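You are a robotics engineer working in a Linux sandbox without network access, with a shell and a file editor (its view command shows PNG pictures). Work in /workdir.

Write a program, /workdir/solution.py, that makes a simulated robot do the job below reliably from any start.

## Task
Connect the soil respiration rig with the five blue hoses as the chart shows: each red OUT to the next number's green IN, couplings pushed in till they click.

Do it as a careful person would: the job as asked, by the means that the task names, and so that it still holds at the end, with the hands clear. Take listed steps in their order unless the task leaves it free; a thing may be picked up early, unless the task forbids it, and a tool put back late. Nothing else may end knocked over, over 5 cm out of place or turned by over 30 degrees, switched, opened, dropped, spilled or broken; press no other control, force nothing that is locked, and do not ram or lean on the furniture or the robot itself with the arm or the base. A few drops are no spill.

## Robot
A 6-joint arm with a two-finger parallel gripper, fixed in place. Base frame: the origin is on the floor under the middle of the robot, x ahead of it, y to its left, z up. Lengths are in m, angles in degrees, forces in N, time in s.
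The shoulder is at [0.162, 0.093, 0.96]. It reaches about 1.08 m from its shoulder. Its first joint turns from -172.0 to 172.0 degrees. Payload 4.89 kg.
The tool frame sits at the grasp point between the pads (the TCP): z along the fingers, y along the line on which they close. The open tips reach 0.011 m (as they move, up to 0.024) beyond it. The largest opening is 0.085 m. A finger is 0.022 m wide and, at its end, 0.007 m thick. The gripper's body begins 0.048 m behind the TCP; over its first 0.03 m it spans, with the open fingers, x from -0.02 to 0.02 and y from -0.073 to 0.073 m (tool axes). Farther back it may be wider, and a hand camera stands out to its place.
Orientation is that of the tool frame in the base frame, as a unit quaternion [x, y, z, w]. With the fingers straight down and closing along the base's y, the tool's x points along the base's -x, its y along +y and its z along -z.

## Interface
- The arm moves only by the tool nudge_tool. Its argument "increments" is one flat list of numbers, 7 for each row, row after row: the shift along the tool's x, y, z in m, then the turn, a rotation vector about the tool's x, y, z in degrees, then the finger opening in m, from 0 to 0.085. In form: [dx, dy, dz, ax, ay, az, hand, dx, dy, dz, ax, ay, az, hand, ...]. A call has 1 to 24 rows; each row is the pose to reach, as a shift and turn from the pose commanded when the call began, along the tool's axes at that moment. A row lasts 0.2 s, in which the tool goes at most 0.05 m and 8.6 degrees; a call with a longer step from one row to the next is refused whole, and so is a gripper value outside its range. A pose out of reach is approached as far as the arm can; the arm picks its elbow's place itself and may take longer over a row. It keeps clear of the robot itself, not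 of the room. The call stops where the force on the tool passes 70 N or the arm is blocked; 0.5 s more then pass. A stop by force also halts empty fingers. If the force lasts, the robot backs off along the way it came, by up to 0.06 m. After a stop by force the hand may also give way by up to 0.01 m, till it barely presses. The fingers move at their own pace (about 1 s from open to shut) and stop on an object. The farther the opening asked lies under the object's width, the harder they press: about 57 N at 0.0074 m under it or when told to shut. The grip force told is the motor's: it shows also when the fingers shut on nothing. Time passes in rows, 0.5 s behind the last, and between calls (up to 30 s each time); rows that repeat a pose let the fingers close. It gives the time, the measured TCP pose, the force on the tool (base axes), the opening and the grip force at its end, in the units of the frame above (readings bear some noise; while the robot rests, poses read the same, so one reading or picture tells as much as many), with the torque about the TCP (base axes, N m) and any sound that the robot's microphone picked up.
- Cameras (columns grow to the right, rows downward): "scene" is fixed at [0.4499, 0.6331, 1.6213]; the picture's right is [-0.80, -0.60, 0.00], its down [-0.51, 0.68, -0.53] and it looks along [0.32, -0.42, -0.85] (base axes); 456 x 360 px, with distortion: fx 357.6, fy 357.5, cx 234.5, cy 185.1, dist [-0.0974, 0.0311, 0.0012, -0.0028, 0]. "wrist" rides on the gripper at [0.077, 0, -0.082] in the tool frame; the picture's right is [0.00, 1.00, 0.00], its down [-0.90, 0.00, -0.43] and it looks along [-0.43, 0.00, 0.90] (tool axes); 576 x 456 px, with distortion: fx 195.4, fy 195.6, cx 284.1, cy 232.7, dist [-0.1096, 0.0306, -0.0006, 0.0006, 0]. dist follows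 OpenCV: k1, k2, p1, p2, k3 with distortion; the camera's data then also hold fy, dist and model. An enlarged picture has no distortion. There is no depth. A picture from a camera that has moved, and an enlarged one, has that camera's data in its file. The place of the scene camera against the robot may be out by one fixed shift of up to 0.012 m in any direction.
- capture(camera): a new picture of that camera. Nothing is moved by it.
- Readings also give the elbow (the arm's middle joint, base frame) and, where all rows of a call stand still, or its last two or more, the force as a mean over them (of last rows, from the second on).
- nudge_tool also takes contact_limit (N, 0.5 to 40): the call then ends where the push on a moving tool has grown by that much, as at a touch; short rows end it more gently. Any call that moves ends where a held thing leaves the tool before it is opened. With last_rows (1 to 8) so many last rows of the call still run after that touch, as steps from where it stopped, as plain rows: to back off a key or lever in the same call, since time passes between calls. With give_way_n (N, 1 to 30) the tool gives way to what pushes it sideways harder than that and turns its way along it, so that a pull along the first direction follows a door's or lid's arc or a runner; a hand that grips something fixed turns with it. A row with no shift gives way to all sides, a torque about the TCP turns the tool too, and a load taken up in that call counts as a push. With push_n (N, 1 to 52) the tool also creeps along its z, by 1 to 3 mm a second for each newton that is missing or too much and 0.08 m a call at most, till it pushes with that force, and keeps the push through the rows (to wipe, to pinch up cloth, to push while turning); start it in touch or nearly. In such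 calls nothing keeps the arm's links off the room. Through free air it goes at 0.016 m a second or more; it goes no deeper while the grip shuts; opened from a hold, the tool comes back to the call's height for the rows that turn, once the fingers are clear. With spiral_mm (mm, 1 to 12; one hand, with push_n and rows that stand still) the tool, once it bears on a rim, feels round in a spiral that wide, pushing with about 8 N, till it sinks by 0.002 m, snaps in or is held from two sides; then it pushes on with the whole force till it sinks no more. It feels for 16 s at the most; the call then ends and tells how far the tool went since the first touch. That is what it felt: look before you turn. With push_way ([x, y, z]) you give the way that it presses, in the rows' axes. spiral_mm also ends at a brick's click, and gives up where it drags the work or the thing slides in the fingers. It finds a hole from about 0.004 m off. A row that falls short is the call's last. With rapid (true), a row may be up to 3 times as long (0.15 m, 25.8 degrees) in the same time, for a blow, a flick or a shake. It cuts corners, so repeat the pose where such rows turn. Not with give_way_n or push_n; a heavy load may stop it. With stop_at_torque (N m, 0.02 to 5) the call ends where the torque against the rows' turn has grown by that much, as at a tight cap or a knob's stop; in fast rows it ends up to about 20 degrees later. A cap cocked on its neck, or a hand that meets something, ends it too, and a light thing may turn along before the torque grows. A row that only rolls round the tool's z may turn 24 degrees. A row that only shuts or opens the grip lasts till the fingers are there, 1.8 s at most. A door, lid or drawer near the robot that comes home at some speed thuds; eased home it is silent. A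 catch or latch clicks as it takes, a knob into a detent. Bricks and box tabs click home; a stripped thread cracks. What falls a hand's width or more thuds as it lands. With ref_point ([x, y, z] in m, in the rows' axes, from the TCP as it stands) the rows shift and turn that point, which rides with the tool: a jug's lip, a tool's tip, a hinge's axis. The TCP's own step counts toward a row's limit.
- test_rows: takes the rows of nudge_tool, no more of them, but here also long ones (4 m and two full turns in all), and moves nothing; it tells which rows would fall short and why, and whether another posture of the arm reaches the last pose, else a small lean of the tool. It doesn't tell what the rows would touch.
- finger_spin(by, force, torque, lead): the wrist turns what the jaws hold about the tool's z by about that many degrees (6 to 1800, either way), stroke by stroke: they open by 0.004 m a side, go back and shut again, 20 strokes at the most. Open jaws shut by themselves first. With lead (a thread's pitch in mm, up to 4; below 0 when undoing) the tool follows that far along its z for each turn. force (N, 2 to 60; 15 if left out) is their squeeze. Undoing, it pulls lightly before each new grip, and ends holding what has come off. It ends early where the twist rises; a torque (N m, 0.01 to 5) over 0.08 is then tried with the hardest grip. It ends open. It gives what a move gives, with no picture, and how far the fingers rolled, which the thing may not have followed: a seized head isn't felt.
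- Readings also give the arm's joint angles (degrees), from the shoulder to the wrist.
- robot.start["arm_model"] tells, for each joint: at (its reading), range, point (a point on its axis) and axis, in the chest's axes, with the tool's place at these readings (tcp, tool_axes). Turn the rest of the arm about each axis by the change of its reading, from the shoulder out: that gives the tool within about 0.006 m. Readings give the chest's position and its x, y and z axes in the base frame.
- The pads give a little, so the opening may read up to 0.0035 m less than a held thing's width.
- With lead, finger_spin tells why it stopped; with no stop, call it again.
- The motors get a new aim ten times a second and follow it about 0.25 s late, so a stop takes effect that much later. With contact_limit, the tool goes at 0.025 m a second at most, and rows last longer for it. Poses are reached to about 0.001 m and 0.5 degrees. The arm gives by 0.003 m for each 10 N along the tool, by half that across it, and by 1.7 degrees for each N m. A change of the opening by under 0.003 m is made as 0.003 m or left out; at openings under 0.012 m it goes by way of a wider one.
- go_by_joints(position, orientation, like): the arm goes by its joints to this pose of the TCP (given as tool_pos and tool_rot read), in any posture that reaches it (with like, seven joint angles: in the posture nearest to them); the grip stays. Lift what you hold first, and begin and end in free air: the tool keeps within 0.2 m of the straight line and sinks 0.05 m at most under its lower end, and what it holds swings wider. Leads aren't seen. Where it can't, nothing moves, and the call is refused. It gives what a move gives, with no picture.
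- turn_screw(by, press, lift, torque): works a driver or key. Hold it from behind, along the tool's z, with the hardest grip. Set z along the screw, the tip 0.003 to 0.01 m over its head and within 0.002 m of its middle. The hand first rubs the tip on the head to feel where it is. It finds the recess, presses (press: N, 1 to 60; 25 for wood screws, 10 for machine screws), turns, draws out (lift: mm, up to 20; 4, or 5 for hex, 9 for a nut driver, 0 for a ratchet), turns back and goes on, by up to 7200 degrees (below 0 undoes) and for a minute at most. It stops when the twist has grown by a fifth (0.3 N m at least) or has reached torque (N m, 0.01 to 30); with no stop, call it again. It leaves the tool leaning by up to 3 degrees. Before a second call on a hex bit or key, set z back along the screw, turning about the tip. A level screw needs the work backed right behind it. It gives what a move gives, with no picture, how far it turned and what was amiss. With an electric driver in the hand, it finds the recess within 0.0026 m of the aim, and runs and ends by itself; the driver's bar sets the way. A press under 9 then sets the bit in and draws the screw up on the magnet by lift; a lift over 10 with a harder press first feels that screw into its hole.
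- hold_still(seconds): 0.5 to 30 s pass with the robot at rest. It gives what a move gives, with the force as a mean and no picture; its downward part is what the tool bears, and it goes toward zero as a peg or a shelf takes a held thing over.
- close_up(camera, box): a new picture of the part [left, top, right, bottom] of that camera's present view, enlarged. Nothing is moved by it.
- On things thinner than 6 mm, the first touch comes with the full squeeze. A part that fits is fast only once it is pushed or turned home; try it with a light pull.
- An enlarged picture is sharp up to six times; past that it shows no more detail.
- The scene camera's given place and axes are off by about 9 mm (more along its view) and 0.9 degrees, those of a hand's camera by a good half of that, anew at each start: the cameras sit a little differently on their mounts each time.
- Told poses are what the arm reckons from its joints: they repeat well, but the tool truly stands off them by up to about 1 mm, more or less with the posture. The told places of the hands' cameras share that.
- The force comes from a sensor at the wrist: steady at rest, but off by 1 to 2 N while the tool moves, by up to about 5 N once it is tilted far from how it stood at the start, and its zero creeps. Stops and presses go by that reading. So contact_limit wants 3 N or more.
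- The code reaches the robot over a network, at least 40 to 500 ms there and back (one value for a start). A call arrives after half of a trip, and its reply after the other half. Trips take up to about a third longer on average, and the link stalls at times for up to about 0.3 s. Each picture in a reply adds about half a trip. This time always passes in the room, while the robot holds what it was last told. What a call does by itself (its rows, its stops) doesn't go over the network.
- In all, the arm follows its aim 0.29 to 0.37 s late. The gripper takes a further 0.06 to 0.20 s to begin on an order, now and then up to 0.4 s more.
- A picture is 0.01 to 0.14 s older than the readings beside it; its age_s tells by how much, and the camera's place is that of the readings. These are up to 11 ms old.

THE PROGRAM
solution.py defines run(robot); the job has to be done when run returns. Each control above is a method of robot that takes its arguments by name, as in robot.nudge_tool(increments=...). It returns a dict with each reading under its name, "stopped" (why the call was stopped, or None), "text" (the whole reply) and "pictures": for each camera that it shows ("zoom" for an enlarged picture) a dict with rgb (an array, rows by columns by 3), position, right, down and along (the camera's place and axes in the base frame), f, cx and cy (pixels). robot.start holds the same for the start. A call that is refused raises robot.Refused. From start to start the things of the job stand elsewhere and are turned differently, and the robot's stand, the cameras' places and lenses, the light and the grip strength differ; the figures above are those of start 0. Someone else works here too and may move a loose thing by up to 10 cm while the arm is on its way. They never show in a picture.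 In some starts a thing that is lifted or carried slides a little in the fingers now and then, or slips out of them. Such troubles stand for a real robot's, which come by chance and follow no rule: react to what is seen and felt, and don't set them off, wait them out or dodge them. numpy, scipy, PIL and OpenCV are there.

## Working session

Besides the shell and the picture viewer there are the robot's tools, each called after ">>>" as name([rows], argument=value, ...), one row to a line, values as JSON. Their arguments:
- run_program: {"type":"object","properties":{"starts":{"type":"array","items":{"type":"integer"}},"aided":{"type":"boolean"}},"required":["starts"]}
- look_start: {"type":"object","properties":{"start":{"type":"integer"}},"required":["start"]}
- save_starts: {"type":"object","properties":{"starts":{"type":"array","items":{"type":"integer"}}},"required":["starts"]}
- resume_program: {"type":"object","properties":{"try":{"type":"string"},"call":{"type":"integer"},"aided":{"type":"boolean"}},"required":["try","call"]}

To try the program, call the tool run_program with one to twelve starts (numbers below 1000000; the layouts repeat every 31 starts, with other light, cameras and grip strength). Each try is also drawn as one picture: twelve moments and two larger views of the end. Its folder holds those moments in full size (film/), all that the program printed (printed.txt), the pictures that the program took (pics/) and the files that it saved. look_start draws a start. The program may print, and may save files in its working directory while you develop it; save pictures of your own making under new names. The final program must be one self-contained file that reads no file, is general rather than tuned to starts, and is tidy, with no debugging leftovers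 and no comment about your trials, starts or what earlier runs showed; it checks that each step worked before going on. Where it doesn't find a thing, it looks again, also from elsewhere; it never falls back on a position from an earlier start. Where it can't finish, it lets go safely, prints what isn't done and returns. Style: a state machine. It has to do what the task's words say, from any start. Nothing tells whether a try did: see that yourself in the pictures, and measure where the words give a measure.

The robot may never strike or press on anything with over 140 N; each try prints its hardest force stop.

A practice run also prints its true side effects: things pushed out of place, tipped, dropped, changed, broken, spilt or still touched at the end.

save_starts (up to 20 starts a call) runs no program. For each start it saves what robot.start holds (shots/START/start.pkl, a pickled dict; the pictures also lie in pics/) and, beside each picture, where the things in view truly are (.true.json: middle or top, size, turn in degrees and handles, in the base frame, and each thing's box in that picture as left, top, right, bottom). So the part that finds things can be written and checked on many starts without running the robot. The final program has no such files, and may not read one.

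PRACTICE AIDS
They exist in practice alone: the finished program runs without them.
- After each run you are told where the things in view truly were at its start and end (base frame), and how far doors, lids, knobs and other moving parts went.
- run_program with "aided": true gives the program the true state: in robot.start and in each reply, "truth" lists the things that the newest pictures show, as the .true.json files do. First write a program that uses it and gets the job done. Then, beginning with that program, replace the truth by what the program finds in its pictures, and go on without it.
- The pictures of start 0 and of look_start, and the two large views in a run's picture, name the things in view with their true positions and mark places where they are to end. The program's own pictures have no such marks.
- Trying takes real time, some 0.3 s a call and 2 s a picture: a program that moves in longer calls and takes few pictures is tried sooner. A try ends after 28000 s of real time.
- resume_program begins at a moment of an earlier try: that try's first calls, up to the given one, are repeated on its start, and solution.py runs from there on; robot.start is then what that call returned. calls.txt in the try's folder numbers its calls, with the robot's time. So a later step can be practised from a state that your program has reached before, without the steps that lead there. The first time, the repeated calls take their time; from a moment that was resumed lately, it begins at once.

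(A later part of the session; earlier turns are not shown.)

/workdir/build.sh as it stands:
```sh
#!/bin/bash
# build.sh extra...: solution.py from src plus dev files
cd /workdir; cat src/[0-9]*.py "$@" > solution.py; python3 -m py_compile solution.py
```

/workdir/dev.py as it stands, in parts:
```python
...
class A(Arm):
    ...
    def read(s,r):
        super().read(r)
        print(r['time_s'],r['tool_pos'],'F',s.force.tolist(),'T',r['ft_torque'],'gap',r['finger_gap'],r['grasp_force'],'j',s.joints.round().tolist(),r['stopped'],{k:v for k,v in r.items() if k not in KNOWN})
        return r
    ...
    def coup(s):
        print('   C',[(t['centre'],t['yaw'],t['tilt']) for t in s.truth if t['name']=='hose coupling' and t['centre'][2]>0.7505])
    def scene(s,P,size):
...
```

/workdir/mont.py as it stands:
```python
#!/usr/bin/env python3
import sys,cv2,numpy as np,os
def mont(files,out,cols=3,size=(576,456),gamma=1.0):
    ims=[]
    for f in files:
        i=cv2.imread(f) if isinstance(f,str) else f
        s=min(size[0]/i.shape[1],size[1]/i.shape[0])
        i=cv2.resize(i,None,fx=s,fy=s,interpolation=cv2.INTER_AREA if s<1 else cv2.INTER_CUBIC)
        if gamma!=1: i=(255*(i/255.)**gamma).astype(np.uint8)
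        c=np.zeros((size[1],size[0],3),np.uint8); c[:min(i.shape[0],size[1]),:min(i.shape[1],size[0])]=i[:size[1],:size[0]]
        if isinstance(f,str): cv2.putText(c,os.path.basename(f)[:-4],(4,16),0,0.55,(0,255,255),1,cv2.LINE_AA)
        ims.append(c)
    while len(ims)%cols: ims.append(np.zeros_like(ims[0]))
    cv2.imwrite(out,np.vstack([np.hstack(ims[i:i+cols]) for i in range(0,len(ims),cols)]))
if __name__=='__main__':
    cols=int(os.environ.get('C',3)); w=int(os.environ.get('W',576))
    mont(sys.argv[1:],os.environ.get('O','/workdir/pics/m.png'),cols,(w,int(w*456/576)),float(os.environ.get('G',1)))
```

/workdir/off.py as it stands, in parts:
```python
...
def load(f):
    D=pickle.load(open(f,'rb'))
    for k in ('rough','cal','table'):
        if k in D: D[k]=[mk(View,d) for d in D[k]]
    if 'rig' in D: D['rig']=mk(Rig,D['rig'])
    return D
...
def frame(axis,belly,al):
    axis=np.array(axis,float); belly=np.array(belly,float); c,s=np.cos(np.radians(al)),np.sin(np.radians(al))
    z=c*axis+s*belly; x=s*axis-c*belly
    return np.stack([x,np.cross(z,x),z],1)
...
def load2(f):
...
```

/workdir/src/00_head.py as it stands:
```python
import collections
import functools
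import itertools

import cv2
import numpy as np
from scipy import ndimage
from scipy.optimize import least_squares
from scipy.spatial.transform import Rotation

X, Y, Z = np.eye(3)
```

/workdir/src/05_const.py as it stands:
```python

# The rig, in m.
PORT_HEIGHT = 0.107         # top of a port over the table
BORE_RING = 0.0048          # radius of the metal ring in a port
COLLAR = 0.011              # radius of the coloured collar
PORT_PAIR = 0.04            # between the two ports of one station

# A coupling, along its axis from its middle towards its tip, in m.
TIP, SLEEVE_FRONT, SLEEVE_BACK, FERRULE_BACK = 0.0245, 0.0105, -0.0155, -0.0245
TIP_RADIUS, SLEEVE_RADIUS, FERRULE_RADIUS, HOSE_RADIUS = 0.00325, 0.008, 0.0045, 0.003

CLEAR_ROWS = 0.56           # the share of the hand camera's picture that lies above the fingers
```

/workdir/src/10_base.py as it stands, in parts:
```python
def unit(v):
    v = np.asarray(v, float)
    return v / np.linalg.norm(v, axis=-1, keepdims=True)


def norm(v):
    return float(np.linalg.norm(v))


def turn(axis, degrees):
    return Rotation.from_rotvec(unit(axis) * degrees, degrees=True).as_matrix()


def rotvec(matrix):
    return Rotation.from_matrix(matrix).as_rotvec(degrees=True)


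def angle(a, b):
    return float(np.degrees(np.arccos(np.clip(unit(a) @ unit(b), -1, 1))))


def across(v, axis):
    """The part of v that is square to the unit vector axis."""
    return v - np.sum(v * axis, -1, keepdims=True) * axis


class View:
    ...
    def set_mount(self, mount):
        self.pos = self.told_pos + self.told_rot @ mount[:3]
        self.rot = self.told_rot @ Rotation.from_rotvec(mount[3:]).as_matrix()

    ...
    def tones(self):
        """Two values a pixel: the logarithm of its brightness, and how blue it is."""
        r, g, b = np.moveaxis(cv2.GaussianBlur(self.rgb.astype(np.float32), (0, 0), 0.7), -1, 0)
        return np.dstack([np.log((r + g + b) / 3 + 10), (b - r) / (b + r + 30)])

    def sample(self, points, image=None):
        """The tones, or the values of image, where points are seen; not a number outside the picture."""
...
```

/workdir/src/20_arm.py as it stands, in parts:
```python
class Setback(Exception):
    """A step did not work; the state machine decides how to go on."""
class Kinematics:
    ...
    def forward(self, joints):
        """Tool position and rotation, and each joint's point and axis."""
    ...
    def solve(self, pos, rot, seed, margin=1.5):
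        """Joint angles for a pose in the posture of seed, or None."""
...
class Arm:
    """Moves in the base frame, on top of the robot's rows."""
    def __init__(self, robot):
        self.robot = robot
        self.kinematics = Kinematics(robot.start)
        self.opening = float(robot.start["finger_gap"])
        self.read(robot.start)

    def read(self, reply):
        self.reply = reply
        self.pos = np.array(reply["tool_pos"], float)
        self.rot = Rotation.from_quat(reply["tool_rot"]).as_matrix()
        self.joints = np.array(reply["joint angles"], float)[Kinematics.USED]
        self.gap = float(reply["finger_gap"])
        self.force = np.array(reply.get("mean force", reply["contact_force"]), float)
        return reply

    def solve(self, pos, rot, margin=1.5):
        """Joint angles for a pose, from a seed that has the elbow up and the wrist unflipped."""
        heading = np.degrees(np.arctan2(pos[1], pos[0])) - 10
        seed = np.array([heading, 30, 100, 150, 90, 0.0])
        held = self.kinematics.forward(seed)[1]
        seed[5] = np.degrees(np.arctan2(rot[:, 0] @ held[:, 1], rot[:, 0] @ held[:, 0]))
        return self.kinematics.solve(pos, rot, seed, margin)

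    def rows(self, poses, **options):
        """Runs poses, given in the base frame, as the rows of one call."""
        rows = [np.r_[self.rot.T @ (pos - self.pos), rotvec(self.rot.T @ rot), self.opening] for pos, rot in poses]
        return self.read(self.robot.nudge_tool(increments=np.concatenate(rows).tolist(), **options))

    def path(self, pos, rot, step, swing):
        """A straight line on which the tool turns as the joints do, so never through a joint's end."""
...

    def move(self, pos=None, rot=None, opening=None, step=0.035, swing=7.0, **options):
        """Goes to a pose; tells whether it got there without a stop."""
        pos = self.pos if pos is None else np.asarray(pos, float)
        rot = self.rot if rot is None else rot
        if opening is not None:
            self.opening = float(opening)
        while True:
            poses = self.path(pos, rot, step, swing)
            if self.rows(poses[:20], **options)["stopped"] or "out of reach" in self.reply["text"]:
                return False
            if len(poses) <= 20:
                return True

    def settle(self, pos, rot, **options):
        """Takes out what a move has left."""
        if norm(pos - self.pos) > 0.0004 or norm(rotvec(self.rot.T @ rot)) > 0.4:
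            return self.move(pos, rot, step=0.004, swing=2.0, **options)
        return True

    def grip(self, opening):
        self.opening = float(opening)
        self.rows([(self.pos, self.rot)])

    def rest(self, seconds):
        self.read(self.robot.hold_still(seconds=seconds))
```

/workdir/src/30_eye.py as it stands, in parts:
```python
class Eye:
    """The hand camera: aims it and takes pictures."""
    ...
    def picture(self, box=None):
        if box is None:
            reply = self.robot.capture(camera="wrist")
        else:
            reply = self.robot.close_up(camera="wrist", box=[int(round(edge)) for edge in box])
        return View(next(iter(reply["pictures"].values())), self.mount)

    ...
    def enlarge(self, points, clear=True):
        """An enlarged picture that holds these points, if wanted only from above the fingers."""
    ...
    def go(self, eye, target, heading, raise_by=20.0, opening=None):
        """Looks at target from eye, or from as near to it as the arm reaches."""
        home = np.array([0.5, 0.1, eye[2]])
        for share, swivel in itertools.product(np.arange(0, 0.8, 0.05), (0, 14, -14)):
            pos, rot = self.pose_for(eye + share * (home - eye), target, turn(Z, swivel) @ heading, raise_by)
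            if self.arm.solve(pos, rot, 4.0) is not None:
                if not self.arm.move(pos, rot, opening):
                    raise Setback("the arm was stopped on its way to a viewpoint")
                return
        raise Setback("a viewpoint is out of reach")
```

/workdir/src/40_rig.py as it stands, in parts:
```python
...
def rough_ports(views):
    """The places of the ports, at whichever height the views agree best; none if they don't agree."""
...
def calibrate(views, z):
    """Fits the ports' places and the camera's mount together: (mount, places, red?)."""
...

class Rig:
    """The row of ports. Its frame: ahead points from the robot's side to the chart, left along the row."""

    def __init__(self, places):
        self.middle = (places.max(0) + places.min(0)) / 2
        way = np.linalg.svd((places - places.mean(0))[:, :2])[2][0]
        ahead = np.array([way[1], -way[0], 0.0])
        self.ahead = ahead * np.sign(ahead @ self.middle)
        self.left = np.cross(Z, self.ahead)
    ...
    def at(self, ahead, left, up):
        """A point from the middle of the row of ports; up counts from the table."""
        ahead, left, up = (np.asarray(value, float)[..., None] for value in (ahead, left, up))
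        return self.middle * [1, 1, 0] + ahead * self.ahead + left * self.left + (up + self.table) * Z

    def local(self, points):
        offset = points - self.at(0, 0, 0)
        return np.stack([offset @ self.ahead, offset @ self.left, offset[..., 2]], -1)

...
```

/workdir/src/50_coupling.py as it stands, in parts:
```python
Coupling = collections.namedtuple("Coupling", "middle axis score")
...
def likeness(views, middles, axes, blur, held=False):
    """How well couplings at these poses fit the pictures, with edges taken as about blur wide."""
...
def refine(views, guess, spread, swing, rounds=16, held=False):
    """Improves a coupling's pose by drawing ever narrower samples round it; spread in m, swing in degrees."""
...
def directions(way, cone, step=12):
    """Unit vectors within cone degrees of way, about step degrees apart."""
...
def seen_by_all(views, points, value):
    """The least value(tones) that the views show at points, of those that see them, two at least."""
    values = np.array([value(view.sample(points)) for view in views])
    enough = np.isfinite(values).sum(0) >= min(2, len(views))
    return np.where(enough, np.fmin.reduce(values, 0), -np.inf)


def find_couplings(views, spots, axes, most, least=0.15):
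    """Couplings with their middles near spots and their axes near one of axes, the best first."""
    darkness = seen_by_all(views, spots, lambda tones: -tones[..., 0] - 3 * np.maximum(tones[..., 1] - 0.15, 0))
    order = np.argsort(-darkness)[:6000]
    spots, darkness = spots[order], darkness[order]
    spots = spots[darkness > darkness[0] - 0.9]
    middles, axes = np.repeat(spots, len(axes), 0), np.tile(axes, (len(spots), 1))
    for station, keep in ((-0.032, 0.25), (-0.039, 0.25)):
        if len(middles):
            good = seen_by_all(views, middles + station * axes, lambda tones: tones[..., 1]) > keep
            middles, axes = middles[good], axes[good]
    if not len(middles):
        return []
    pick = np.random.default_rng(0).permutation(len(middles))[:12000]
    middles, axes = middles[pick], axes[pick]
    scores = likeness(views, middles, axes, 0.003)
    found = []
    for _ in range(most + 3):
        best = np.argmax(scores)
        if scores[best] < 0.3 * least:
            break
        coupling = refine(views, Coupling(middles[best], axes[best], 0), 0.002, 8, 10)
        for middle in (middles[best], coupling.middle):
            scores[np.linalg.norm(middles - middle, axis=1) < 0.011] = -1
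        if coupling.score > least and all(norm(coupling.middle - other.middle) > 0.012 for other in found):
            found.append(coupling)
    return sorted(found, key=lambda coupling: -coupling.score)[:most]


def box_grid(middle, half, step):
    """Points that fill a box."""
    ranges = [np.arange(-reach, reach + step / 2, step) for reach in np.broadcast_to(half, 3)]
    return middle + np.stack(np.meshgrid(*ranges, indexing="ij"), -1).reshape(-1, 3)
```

View /workdir/pics/m.png

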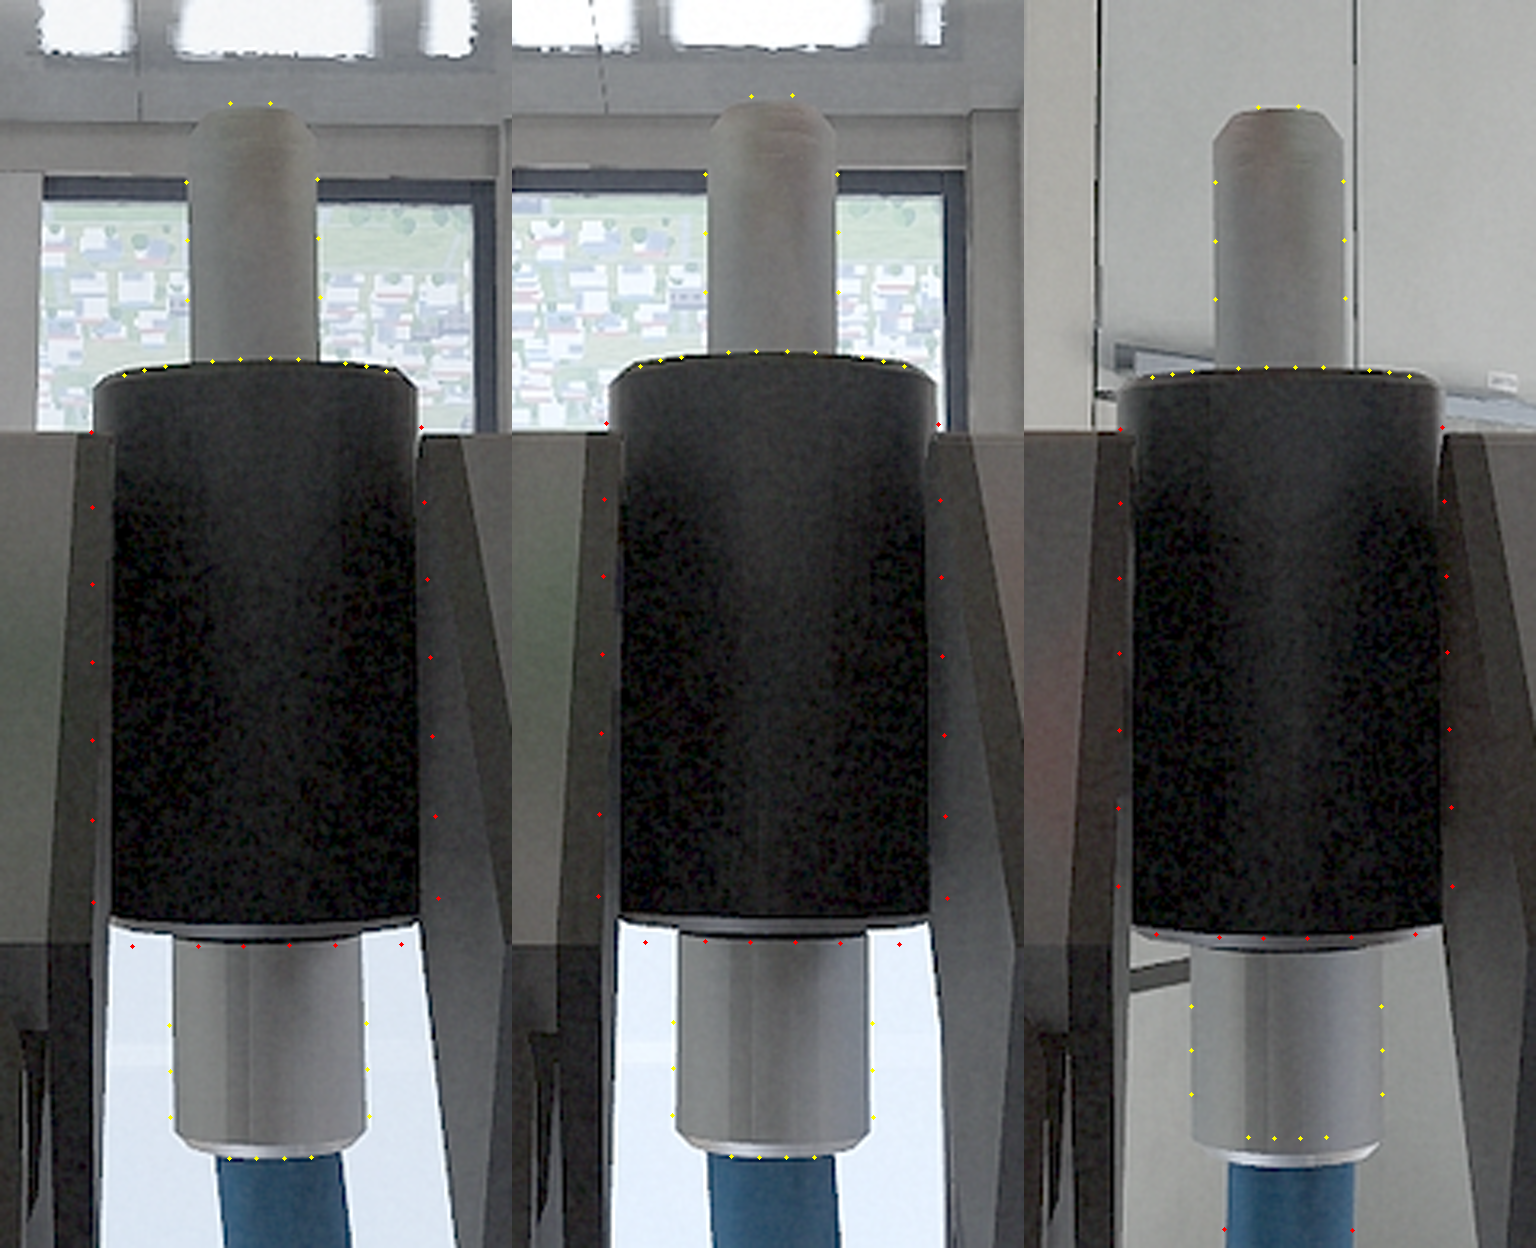

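```bash
cd /workdir && sed -i 's/0.0245, 0.0105, -0.0155, -0.0245/0.0245, 0.0115, -0.0145, -0.0245/; s/0.00325, 0.008, 0.0045, 0.003/0.0032, 0.0079, 0.0045, 0.003/' src/05_const.py && cat > /tmp/t.py <<'EOF'
exec(open('/workdir/off.py').read())
ims=[]
for s in (10,3):
    D=load2(f'runs/015_start{s}/d.pkl')
    for h,o in zip(D['hand'],D['hover']):
        v=h['view']; v.rgb=np.pad(v.rgb,((0,120),(0,0),(0,0)),'edge'); v.size=np.array(v.rgb.shape[1::-1])
        hd=unit(h['rot'][:,2]*[1,1,0]); F=np.c_[hd,np.cross(Z,hd),Z]
        out=''
        for dg,tl in ((0,0),(0.003,8),(-0.003,-8)):
            g=Coupling(h['pos']+0.0235*h['rot'][:,2]+dg*hd+dg*Z,turn(F[:,1],tl)@-Z,0)
            c=refine([v],g,0.003,6,30,True)
            out+='%-22s%-14s%.2f | '%(((c.middle-h['truth']['centre'])@F*1000).round(1),np.degrees(c.axis@F)[:2].round(1),c.score)
        print(out,h['truth']['tilt'])
    for h in D['hang']:
        if not h['held']:
            v=h['views']; cs=find_couplings(v,box_grid(h['exp'],0.05,0.003),directions(-Z,50),2)
            print('hang',[(((c.middle-h['truth']['centre'])*1000).round(1),round(angle(c.axis,-Z),1),round(c.score,2)) for c in cs],h['truth']['tilt'])
EOF
python3 /tmp/t.py
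```

```text
[-0.7 -0.9 -0.9]      [-1.  0.]     0.58 | [-0.7 -0.9 -0.9]      [-1.1  0. ]   0.58 | [-0.7 -0.9 -0.9]      [-1.  0.]     0.58 |  1
[ 0.2 -0.5 -0.3]      [ 3.  -0.2]   0.58 | [ 0.2 -0.5 -0.3]      [ 2.9 -0.2]   0.58 | [ 0.3 -0.5 -0.3]      [ 3.  -0.2]   0.58 |  3
[ 0.6  0.5 -0.9]      [-0.9  0.2]   0.52 | [ 0.6  0.5 -0.9]      [-0.9  0.2]   0.52 | [ 0.6  0.5 -0.9]      [-0.8  0.2]   0.52 |  1
[ 0.5 -0.4 -1. ]      [ 1.2 -1.4]   0.67 | [ 0.5 -0.4 -1. ]      [ 1.  -1.4]   0.67 | [ 0.6 -0.4 -1. ]      [ 1.2 -1.3]   0.67 |  2
[ 0.3 -0.9 -0.4]      [-0.9 -0.6]   0.59 | [ 0.2 -0.9 -0.4]      [-0.9 -0.7]   0.59 | [ 0.2 -0.9 -0.4]      [-0.8 -0.6]   0.59 |  1
[-6.4 -4.6 18.1]      [-7.3 -1.8]   -0.25 | [ 0.4 -4.6 17.7]      [-6.8 -2.3]   0.18 | [-6.7 -4.5 10.4]      [18.1 -1.9]   0.13 |  2
[ 0.3 -0.  -1. ]      [-0.5 -0.7]   0.55 | [ 0.3 -0.  -1. ]      [-0.5 -0.7]   0.55 | [ 0.3 -0.  -1. ]      [-0.4 -0.7]   0.55 |  1
[ 1.3 -0.1 -0.2]      [6.8 0.2]     0.70 | [ 1.3 -0.1 -0.2]      [6.8 0.2]     0.70 | [ 1.3 -0.1 -0.2]      [6.8 0.2]     0.70 |  2
[-0.1 -0.4 -0.6]      [-0.8  0.2]   0.59 | [ 2.  -0.3 -0.9]      [-2.1  0.2]   0.62 | [-0.1 -0.4 -0.6]      [-0.7  0.2]   0.59 |  1
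[ 0.4 -0.3 -0.9]      [2.1 1. ]     0.57 | [ 0.4 -0.3 -0.9]      [2. 1.]       0.57 | [ 0.4 -0.3 -0.9]      [2.3 1. ]     0.57 |  2
hang [(array([ 1.1, -0.4, -0.7]), 17.0, 0.33)] 17
hang [(array([ 1.1, -0.7, -0.9]), 15.8, 0.45)] 16
hang [(array([ 0.8, -1.1, -1. ]), 17.5, 0.47), (array([-7.8,  2.7,  7.7]), 6.5, 0.16)] 17
hang [(array([ 1.2, -1.2, -0.8]), 16.9, 0.48), (array([-10.4,  -6.2,   9.7]), 13.8, 0.15)] 17
hang [(array([ 1.5, -0.5, -0.2]), 17.5, 0.44)] 17
[0.8 1.  0.3]         [-3.1  0.2]   0.54 | [0.8 1.  0.3]         [-3.1  0.2]   0.54 | [0.7 1.  0.3]         [-3.1  0.2]   0.54 |  3
[-0.6  1.6  0.1]      [ 2.7 -0.4]   0.62 | [-0.5  1.6  0.1]      [ 2.6 -0.4]   0.62 | [-0.5  1.6  0.1]      [ 2.7 -0.4]   0.62 |  3
hang [(array([0.2, 1.3, 0.5]), 16.5, 0.39)] 17
```

```bash
cd /workdir && cat > src/60_table.py <<'EOF'


def hose_evidence(views, points):
    """How clearly the views agree on the middle of a blue hose at points, from 0 to about 1."""
    total, count = 0, 0
    for view in views:
        sharp = np.clip((view.tones[..., 1] - 0.05) / 0.25, 0, 1)
        value = view.sample(points, cv2.GaussianBlur(sharp, (0, 0), 0.0017 * view.f[0] / 0.4))
        total, count = total + np.nan_to_num(value), count + np.isfinite(value)
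    return total / np.maximum(count, 2)


class Table:
    """What lies on the table before the rig."""

    STEP = 0.0015
    HEIGHTS = np.arange(0.002, 0.0205, 0.0015)

    def __init__(self, views, rig):
        self.rig = rig
        self.corner = np.array([-0.40, -0.5])
        ahead, left = np.meshgrid(np.arange(self.corner[0], -0.03, self.STEP),
                                  np.arange(self.corner[1], 0.5, self.STEP), indexing="ij")
        self.blue = np.stack([hose_evidence(views, rig.at(ahead, left, up)) for up in self.HEIGHTS], -1)
        spots = rig.at(ahead[::2, ::2], left[::2, ::2], SLEEVE_RADIUS + 0.001).reshape(-1, 3)
        level = np.array([turn(Z, degrees) @ X for degrees in range(0, 360, 8)])
        self.couplings = find_couplings(views, spots, level, 10)
        self.hoses = [self.trace(coupling) for coupling in self.couplings]

    def trace(self, coupling, step=0.005, width=400):
        """Follows the hose from a coupling; its points in the rig's frame."""
        start = self.rig.local(coupling.middle + FERRULE_BACK * coupling.axis)
        way = self.rig.local(coupling.middle - coupling.axis) - self.rig.local(coupling.middle)
        states = np.array([[start[0], start[1], start[2], np.arctan2(way[1], way[0]), 0.0, 0.0]])
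        paths = states[:, None, :3]
        options = np.array(list(itertools.product(np.radians([-6, -3, -1, 0, 1, 3, 6]), (-0.0007, 0, 0.0007))))
        for _ in range(int(HOSE_LENGTH / step)):
            parents = np.repeat(np.arange(len(states)), len(options))
            x, y, z, heading, bend, score = states[parents].T
            change, rise = np.tile(options, (len(states), 1)).T
            bend = 0.8 * bend + change
            heading = heading + bend
            x, y, z = x + step * np.cos(heading), y + step * np.sin(heading), np.maximum(z + rise, HOSE_RADIUS)
            cells = [(x - self.corner[0]) / self.STEP, (y - self.corner[1]) / self.STEP,
                     (z - self.HEIGHTS[0]) / self.STEP]
            score = score + ndimage.map_coordinates(self.blue, cells, order=1) - 12 * change ** 2 - 2 * bend ** 2 - 15 * abs(rise)
            order = np.argsort(-score)
            keys = np.round(np.c_[x / 0.001, y / 0.001, z / 0.0007, heading / 0.08][order]).astype(int)
            keep = order[np.sort(np.unique(keys, axis=0, return_index=True)[1])[:width]]
            states = np.c_[x, y, z, heading, bend, score][keep]
            paths = np.concatenate([paths[parents[keep]], states[:, None, :3]], 1)
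        return paths[0]
EOF
echo 'HOSE_LENGTH = 0.33          # between the couplings' >> src/05_const.py
cat > /tmp/t.py <<'EOF'
exec(open('/workdir/off.py').read())
import sys
def tabdraw(views,rig,T):
    ah,le=np.meshgrid(np.arange(-0.03,-0.40,-0.001),np.arange(0.47,-0.47,-0.001),indexing='ij')
    P=rig.at(ah,le,0.005)
    im=np.nanmean([v.sample(P,v.rgb.astype(np.float32)) for v in views],0); im=np.ascontiguousarray((255*(np.nan_to_num(im)[...,::-1]/255)**0.7).astype(np.uint8))
    px=lambda q:(int((0.47-q[1])*1000),int((-0.03-q[0])*1000))
    for i,(c,h) in enumerate(zip(T.couplings,T.hoses)):
        q=rig.local(c.middle); cv2.line(im,px(q),px(rig.local(c.middle+0.03*c.axis)),(0,255,255),1); cv2.putText(im,'%d:%.2f'%(i,c.score),px(q+[0.035,0.02,0]),0,0.45,(255,255,255))
        for p in h:
            t=np.clip((p[2]-0.003)/0.008,0,1); cv2.circle(im,px(p),1,(0,int(255*(1-t)),int(255*t)),-1)
    return im
if __name__=='__main__':
  ims=[]
  import warnings; warnings.simplefilter('ignore')
  for s in (2,3,5,6,7,13,17,19):
    D=load(f'runs/010_start{s}/d.pkl'); t0=time.time()
    T=Table(D['table'],D['rig'])
    tr=[t for t in D['truth'] if t['name']=='hose coupling']
    print(s,len(T.couplings),round(time.time()-t0,1),[round(1000*min(norm(c.middle-t['centre']) for c in T.couplings),1) for t in tr],
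      [round(1000*min(norm(D['rig'].local(c.middle+FERRULE_BACK*c.axis)-h[-1]) for c in T.couplings)) for h in T.hoses])
    ims.append(tabdraw(D['table'],D['rig'],T))
  mont(ims,'pics/m.png',2,(940,370))
EOF
cp /tmp/t.py tab.py; python3 tab.py
```

```text
2 9 9.0 [0.8, 0.3, 1.3, 1.1, 1.2, 1.3, 1.6, 70.8, 1.2, 1.2] [16, 17, 16, 76, 16, 16, 16, 16, 17]
3 10 9.7 [1.3, 1.2, 0.5, 0.6, 1.3, 0.9, 1.0, 1.3, 0.8, 0.9] [17, 17, 15, 16, 15, 16, 16, 16, 16, 16]
5 10 9.4 [2.3, 2.7, 2.4, 2.1, 2.0, 2.5, 3.1, 3.0, 2.5, 3.0] [15, 15, 16, 15, 15, 17, 16, 17, 15, 15]
6 10 9.6 [1.5, 1.4, 1.7, 1.5, 1.4, 1.9, 1.8, 3.5, 1.7, 1.0] [15, 16, 15, 16, 16, 15, 17, 16, 18, 17]
7 10 10.0 [2.5, 2.3, 2.2, 2.7, 2.5, 2.0, 2.2, 2.2, 1.9, 2.0] [16, 15, 16, 17, 17, 15, 15, 16, 21, 17]
13 10 10.3 [0.9, 1.2, 1.2, 0.9, 1.3, 0.9, 1.1, 1.9, 1.6, 1.4] [16, 17, 16, 16, 16, 16, 16, 16, 16, 16]
17 10 10.6 [2.1, 2.3, 2.3, 2.2, 2.5, 2.4, 2.8, 2.4, 2.1, 1.9] [19, 19, 15, 16, 16, 17, 16, 19, 17, 17]
19 10 10.5 [1.8, 2.0, 2.9, 3.0, 2.6, 2.5, 3.2, 2.5, 2.5, 2.4] [17, 15, 18, 20, 16, 16, 16, 16, 18, 17]
```

View /workdir/pics/m.png

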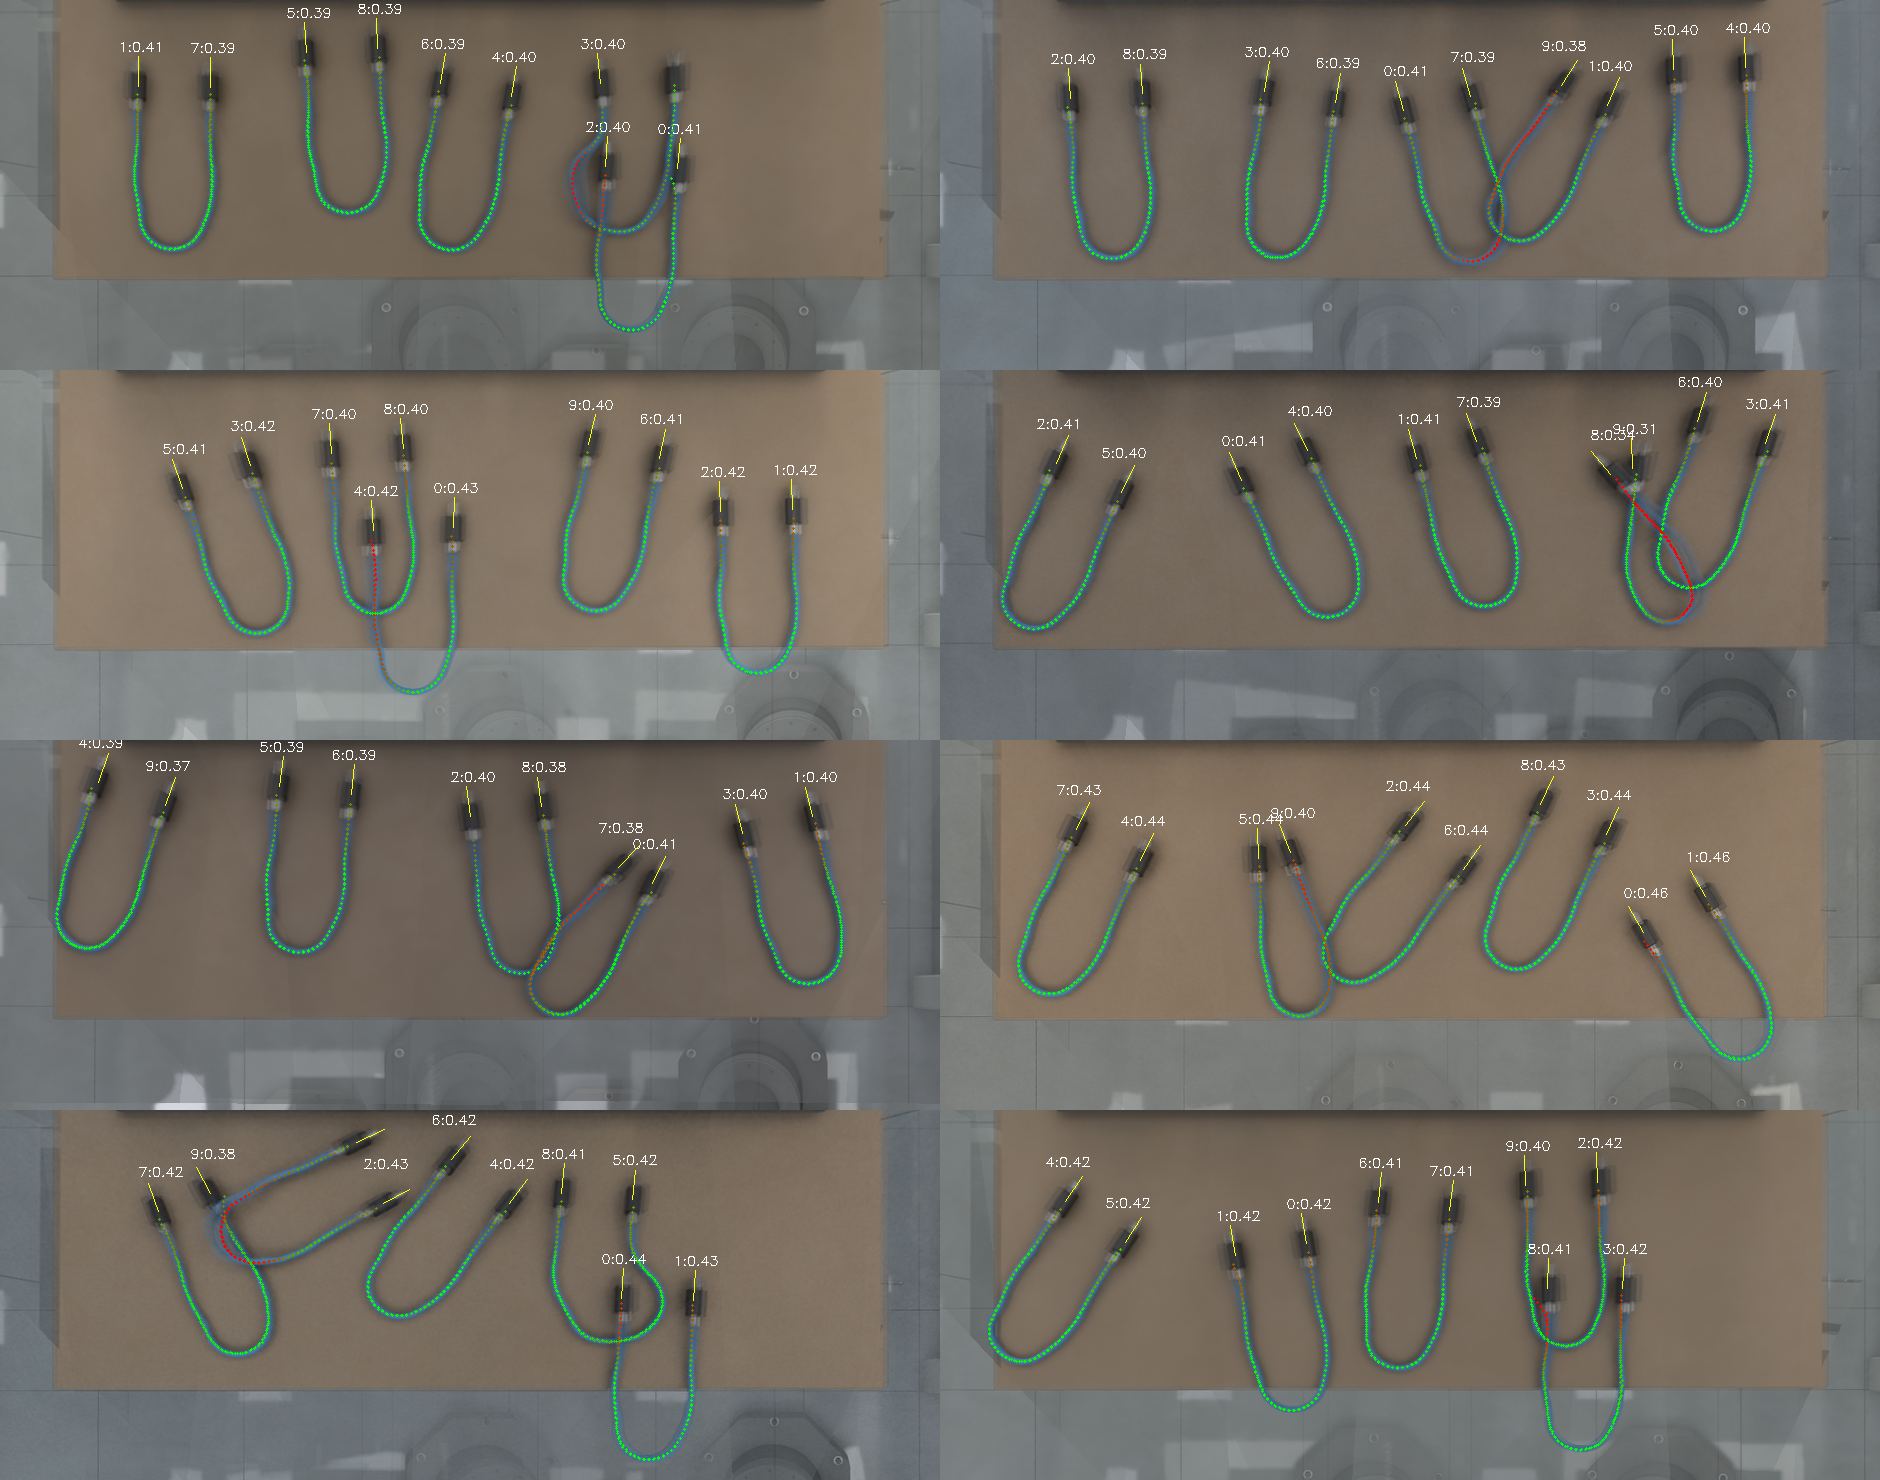

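```bash
cd /workdir && python3 - <<'EOF'
s=open('src/05_const.py').read()
s='''
# The rig, in m.
PORT_HEIGHT = 0.107         # top of a port over the table
PORT_PAIR = 0.04            # between the two ports of one station
COLLAR_RADIUS = 0.011
LID_HEIGHT, LID_FRONT, LID_BACK = 0.097, -0.017, 0.055     # over the table, and ahead of the row of ports
BOARD_HEIGHT, BOARD_FRONT = 0.010, -0.031
ARCH_HEIGHT = 0.27          # a connected hose's top over the table

# A coupling, along its axis from its middle towards its tip, in m.
TIP, SLEEVE_FRONT, SLEEVE_BACK, FERRULE_BACK = 0.0245, 0.0115, -0.0145, -0.0245
TIP_RADIUS, SLEEVE_RADIUS, FERRULE_RADIUS, HOSE_RADIUS = 0.0032, 0.0079, 0.0045, 0.003
SEATED = 0.012              # the middle of a coupling that has clicked, over its port
HOSE_LENGTH = 0.315         # between the ferrules
HANG_ASIDE, HANG_BELOW = 0.057, 0.064   # where the free coupling hangs from an upright one

# The hand, in m.
PAD_END, PAD_HALF = 0.0235, 0.011       # the pads' ends beyond the TCP when they hold a sleeve; half their width
CLEAR_ROWS = 0.56           # the share of the hand camera's picture that lies above the fingers
WRIST_ROOM = 0.095          # kept between the wrist's joints and the table
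'''
open('src/05_const.py','w').write(s)

s=open('src/20_arm.py').read()
s=s.replace('''        self.opening = float(robot.start["finger_gap"])
''','''        self.opening = float(robot.start["finger_gap"])
        self.floor = -np.inf
        self.clicked = False
''')
s=s.replace('''        self.force = np.array(reply.get("mean force", reply["contact_force"]), float)
''','''        self.force = np.array(reply.get("mean force", reply["contact_force"]), float)
        self.clicked |= any(sound in str(reply.get("heard")) for sound in ("snap", "click"))
''')
s=s.replace('''        return self.kinematics.solve(pos, rot, seed, margin)
''','''        joints = self.kinematics.solve(pos, rot, seed, margin)
        if joints is None or self.kinematics.forward(joints)[2][3:, 2].min() < self.floor + WRIST_ROOM:
            return None
        return joints

    def reaches(self, places, rot, margin=2.5):
        """Whether the tool can go through these places, turned as rot, with no joint at its end."""
        solved = [self.solve(pos, rot, margin) for pos in places]
        return all(joints is not None for joints in solved) and np.ptp(solved, axis=0).max() < 90
''')
a=s.index('    def move(self')
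s=s[:a]+'''    def move(self, pos=None, rot=None, opening=None, step=0.035, swing=7.0, **options):
        """Goes to a pose, or raises a setback."""
        pos = self.pos if pos is None else np.asarray(pos, float)
        rot = self.rot if rot is None else rot
        if opening is not None:
            self.opening = float(opening)
        while True:
            poses = self.path(pos, rot, step, swing)
            if self.rows(poses[:20], **options)["stopped"]:
                raise Setback("the arm " + self.reply["stopped"].split(";")[0])
            if len(poses) <= 20:
                break
        if norm(pos - self.pos) > 0.01:
            raise Setback("the arm fell short of a pose")

    def settle(self, pos, rot):
        """Takes out what a move has left."""
        if norm(pos - self.pos) > 0.0004 or norm(rotvec(self.rot.T @ rot)) > 0.4:
            self.move(pos, rot, step=0.004, swing=2.0)

    def press_down(self, lowest, most):
        """Presses in short steps till the tool is at height lowest, bears most newtons or a click is heard.
        The push is then taken off again."""
        begin, idle, asked = self.pos, self.force[2], 0.0
        while self.pos[2] > lowest and self.force[2] - idle < most and not self.clicked and asked < 0.07:
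            asked += 0.003
            if self.rows([(self.pos - 0.003 * Z, self.rot)] * 2)["stopped"]:
                raise Setback("a push " + self.reply["stopped"].split(";")[0])
        reached = self.pos[2]
        self.rows([(self.pos + (asked - (begin[2] - reached)) * Z, self.rot)] * 2)
        return reached

    def grip(self, opening):
        self.opening = float(opening)
        self.rows([(self.pos, self.rot)])

    def rest(self, seconds):
        self.read(self.robot.hold_still(seconds=seconds))
'''
open('src/20_arm.py','w').write(s)

s=open('src/30_eye.py').read()
s=s.replace('''                if not self.arm.move(pos, rot, opening):
                    raise Setback("the arm was stopped on its way to a viewpoint")
                return
''','''                self.arm.move(pos, rot, opening)
                return
''')
open('src/30_eye.py','w').write(s)

s=open('src/50_coupling.py').read()
s=s.replace("[:12000]","[:30000]").replace("for _ in range(most + 3):","for _ in range(2 * most + 2):")
s=s.replace("""    for station, keep in ((-0.032, 0.25), (-0.039, 0.25)):
        if len(middles):
            good = seen_by_all(views, middles + station * axes, lambda tones: tones[..., 1]) > keep
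            middles, axes = middles[good], axes[good]
""","""    for along in (-0.03, -0.036):
        blue = seen_by_all(views, middles + along * axes, lambda tones: tones[..., 1]) > 0.15
        middles, axes = middles[blue], axes[blue]
""")
s+='''

def best_of(views, middles, axes, blur):
    """The likest of every middle with every axis."""
    middles, axes = np.repeat(middles, len(axes), 0), np.tile(axes, (len(middles), 1))
    scores = likeness(views, middles, axes, blur)
    best = np.argmax(scores)
    return Coupling(middles[best], axes[best], float(scores[best]))
'''
open('src/50_coupling.py','w').write(s)
EOF
cat > src/60_table.py <<'EOF'


def hose_evidence(views, points):
    """How clearly the views agree on the middle of a blue hose at points, from 0 to about 1."""
    total, count = 0, 0
    for view in views:
        sharp = np.clip((view.tones[..., 1] - 0.05) / 0.25, 0, 1)
        value = view.sample(points, cv2.GaussianBlur(sharp, (0, 0), view.f[0] / 235))
        total, count = total + np.nan_to_num(value), count + np.isfinite(value)
    return total / np.maximum(count, 2)


def body_of(coupling):
    """Balls (x, y, z, radius) that make up a coupling."""
    along = np.array([0.021, 0.015, 0.005, -0.002, -0.008, -0.021])
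    radii = [TIP_RADIUS] * 2 + [SLEEVE_RADIUS + 0.001] * 3 + [FERRULE_RADIUS]
    return np.c_[coupling.middle + along[:, None] * coupling.axis, radii]


class Table:
    """The loose hoses before the rig, each followed from every coupling that is seen."""

    STEP = 0.002
    LOW, HIGH = np.array([-0.46, -0.52, 0.001]), np.array([-0.03, 0.52, 0.026])

    def __init__(self, views, rig):
        self.rig = rig
        cells = np.meshgrid(*(np.arange(low, high, self.STEP) for low, high in zip(self.LOW, self.HIGH)), indexing="ij")
        self.blue = hose_evidence(views, rig.at(*cells))
        ahead, left = np.meshgrid(*(np.arange(low, high, 0.003) for low, high in zip(self.LOW[:2], self.HIGH[:2])))
        level = np.array([turn(Z, degrees) @ X for degrees in range(0, 360, 8)])
        self.couplings = find_couplings(views, rig.at(ahead, left, 0.009).reshape(-1, 3), level, 10)
        self.hoses = [self.trace(coupling) for coupling in self.couplings]

    def trace(self, coupling, step=0.005, width=400):
        """Points along the hose of a coupling, found by keeping the best of many smooth continuations."""
        start = self.rig.local(coupling.middle + FERRULE_BACK * coupling.axis)
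        heading = np.arctan2(-coupling.axis @ self.rig.left, -coupling.axis @ self.rig.ahead)
        states = np.array([[*start, heading, 0.0, 0.0]])
        paths = states[:, None, :3]
        options = np.array(list(itertools.product(np.radians([-6, -3, -1, 0, 1, 3, 6]), (-0.0007, 0, 0.0007))))
        for _ in range(round(HOSE_LENGTH / step)):
            parents = np.repeat(np.arange(len(states)), len(options))
            x, y, z, heading, bend, score = states[parents].T
            change, rise = np.tile(options, (len(states), 1)).T
            bend = 0.8 * bend + change
            heading = heading + bend
            x, y, z = x + step * np.cos(heading), y + step * np.sin(heading), np.maximum(z + rise, 0.002)
            seen = ndimage.map_coordinates(self.blue, ((np.c_[x, y, z] - self.LOW) / self.STEP).T, order=1)
            score = score + seen - 12 * change ** 2 - 2 * bend ** 2 - 15 * abs(rise)
            order = np.argsort(-score)
            alike = np.round(np.c_[x, y, z, heading][order] / [0.001, 0.001, 0.0007, 0.08]) @ [1e9, 1e6, 1e3, 1]
            keep = order[np.sort(np.unique(alike, return_index=True)[1])[:width]]
            states = np.c_[x, y, z, heading, bend, score][keep]
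            paths = np.concatenate([paths[parents[keep]], states[:, None, :3]], 1)
        return self.rig.at(*paths[0].T)

    def balls(self, index):
        hose = self.hoses[index]
        return np.r_[body_of(self.couplings[index]), np.c_[hose, np.full(len(hose), HOSE_RADIUS)]]

    def same_hose(self, first, second):
        return np.median(cdist(self.hoses[first][:, :2], self.hoses[second][:, :2]).min(1)) < 0.004

    def burden(self, index):
        """How far other hoses lie over this one where they cross it, in m; below 0 if it lies on top."""
        ends = [other for other in range(len(self.hoses)) if self.same_hose(index, other)]
        own = np.concatenate([self.balls(end) for end in ends])
        worst = -0.008
        for other in set(range(len(self.hoses))) - set(ends):
            balls = self.balls(other)
            apart = cdist(own[:, :2], balls[:, :2]) - own[:, 3:] - balls[:, 3]
            for i, j in np.argwhere(apart < -0.002):
                near_own, near_other = apart[:, j] < 0.012, apart[i] < 0.012
                worst = max(worst, balls[near_other, 2].mean() - own[near_own, 2].mean())
        return worst

    def beside(self, index):
        """The balls of everything but this coupling and the beginning of its hose."""
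        coupling = self.couplings[index]
        balls = np.concatenate([self.balls(other) for other in range(len(self.hoses))])
        offset = balls[:, :3] - coupling.middle
        own = (np.linalg.norm(across(offset, coupling.axis), axis=1) < 0.005) & (np.abs(offset @ coupling.axis) < 0.05)
        return balls[~own]
EOF
cat > src/70_hand.py <<'EOF'


Grasp = collections.namedtuple("Grasp", "pos rot opening belly cost")


def hand_frame(axis, belly, lean):
    """The tool's rotation with the fingers lean degrees off axis towards belly, and the camera on the tip's side."""
    cos, sin = np.cos(np.radians(lean)), np.sin(np.radians(lean))
    z, x = cos * axis + sin * belly, sin * axis - cos * belly
    return np.stack([x, np.cross(z, x), z], 1)


def hand_room(pos, rot, opening, balls, floor):
    """The least distance of pads, fingers, body, wrist and camera from the balls and the floor."""
    pad = opening / 2
    low, high = np.array([[(-PAD_HALF, pad, -0.014), (PAD_HALF, pad + 0.007, PAD_END)],
                          [(-0.009, pad, -0.025), (0.009, pad + 0.013, 0.016)],
                          [(-0.016, pad, -0.05), (0.016, pad + 0.03, -0.02)],
                          [(-0.02, 0, -0.08), (0.02, 0.066, -0.045)],
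                          [(-0.062, 0, -0.3), (0.05, 0.05, -0.07)],
                          [(0.03, 0, -0.125), (0.098, 0.018, -0.07)]]).transpose(1, 0, 2)
    points = (balls[:, :3] - pos) @ rot
    points[:, 1] = np.abs(points[:, 1])
    outside = np.maximum(low - points[:, None], points[:, None] - high)
    distances = np.linalg.norm(np.maximum(outside, 0), axis=2) + np.minimum(outside.max(2), 0) - balls[:, 3:]
    up = rot[2] * [1, -np.sign(rot[2, 1]), 1]
    lowest = pos[2] + np.minimum(low * up, high * up).sum(1).min()
    return min(distances.min(initial=1.0), 3 * (lowest - floor))


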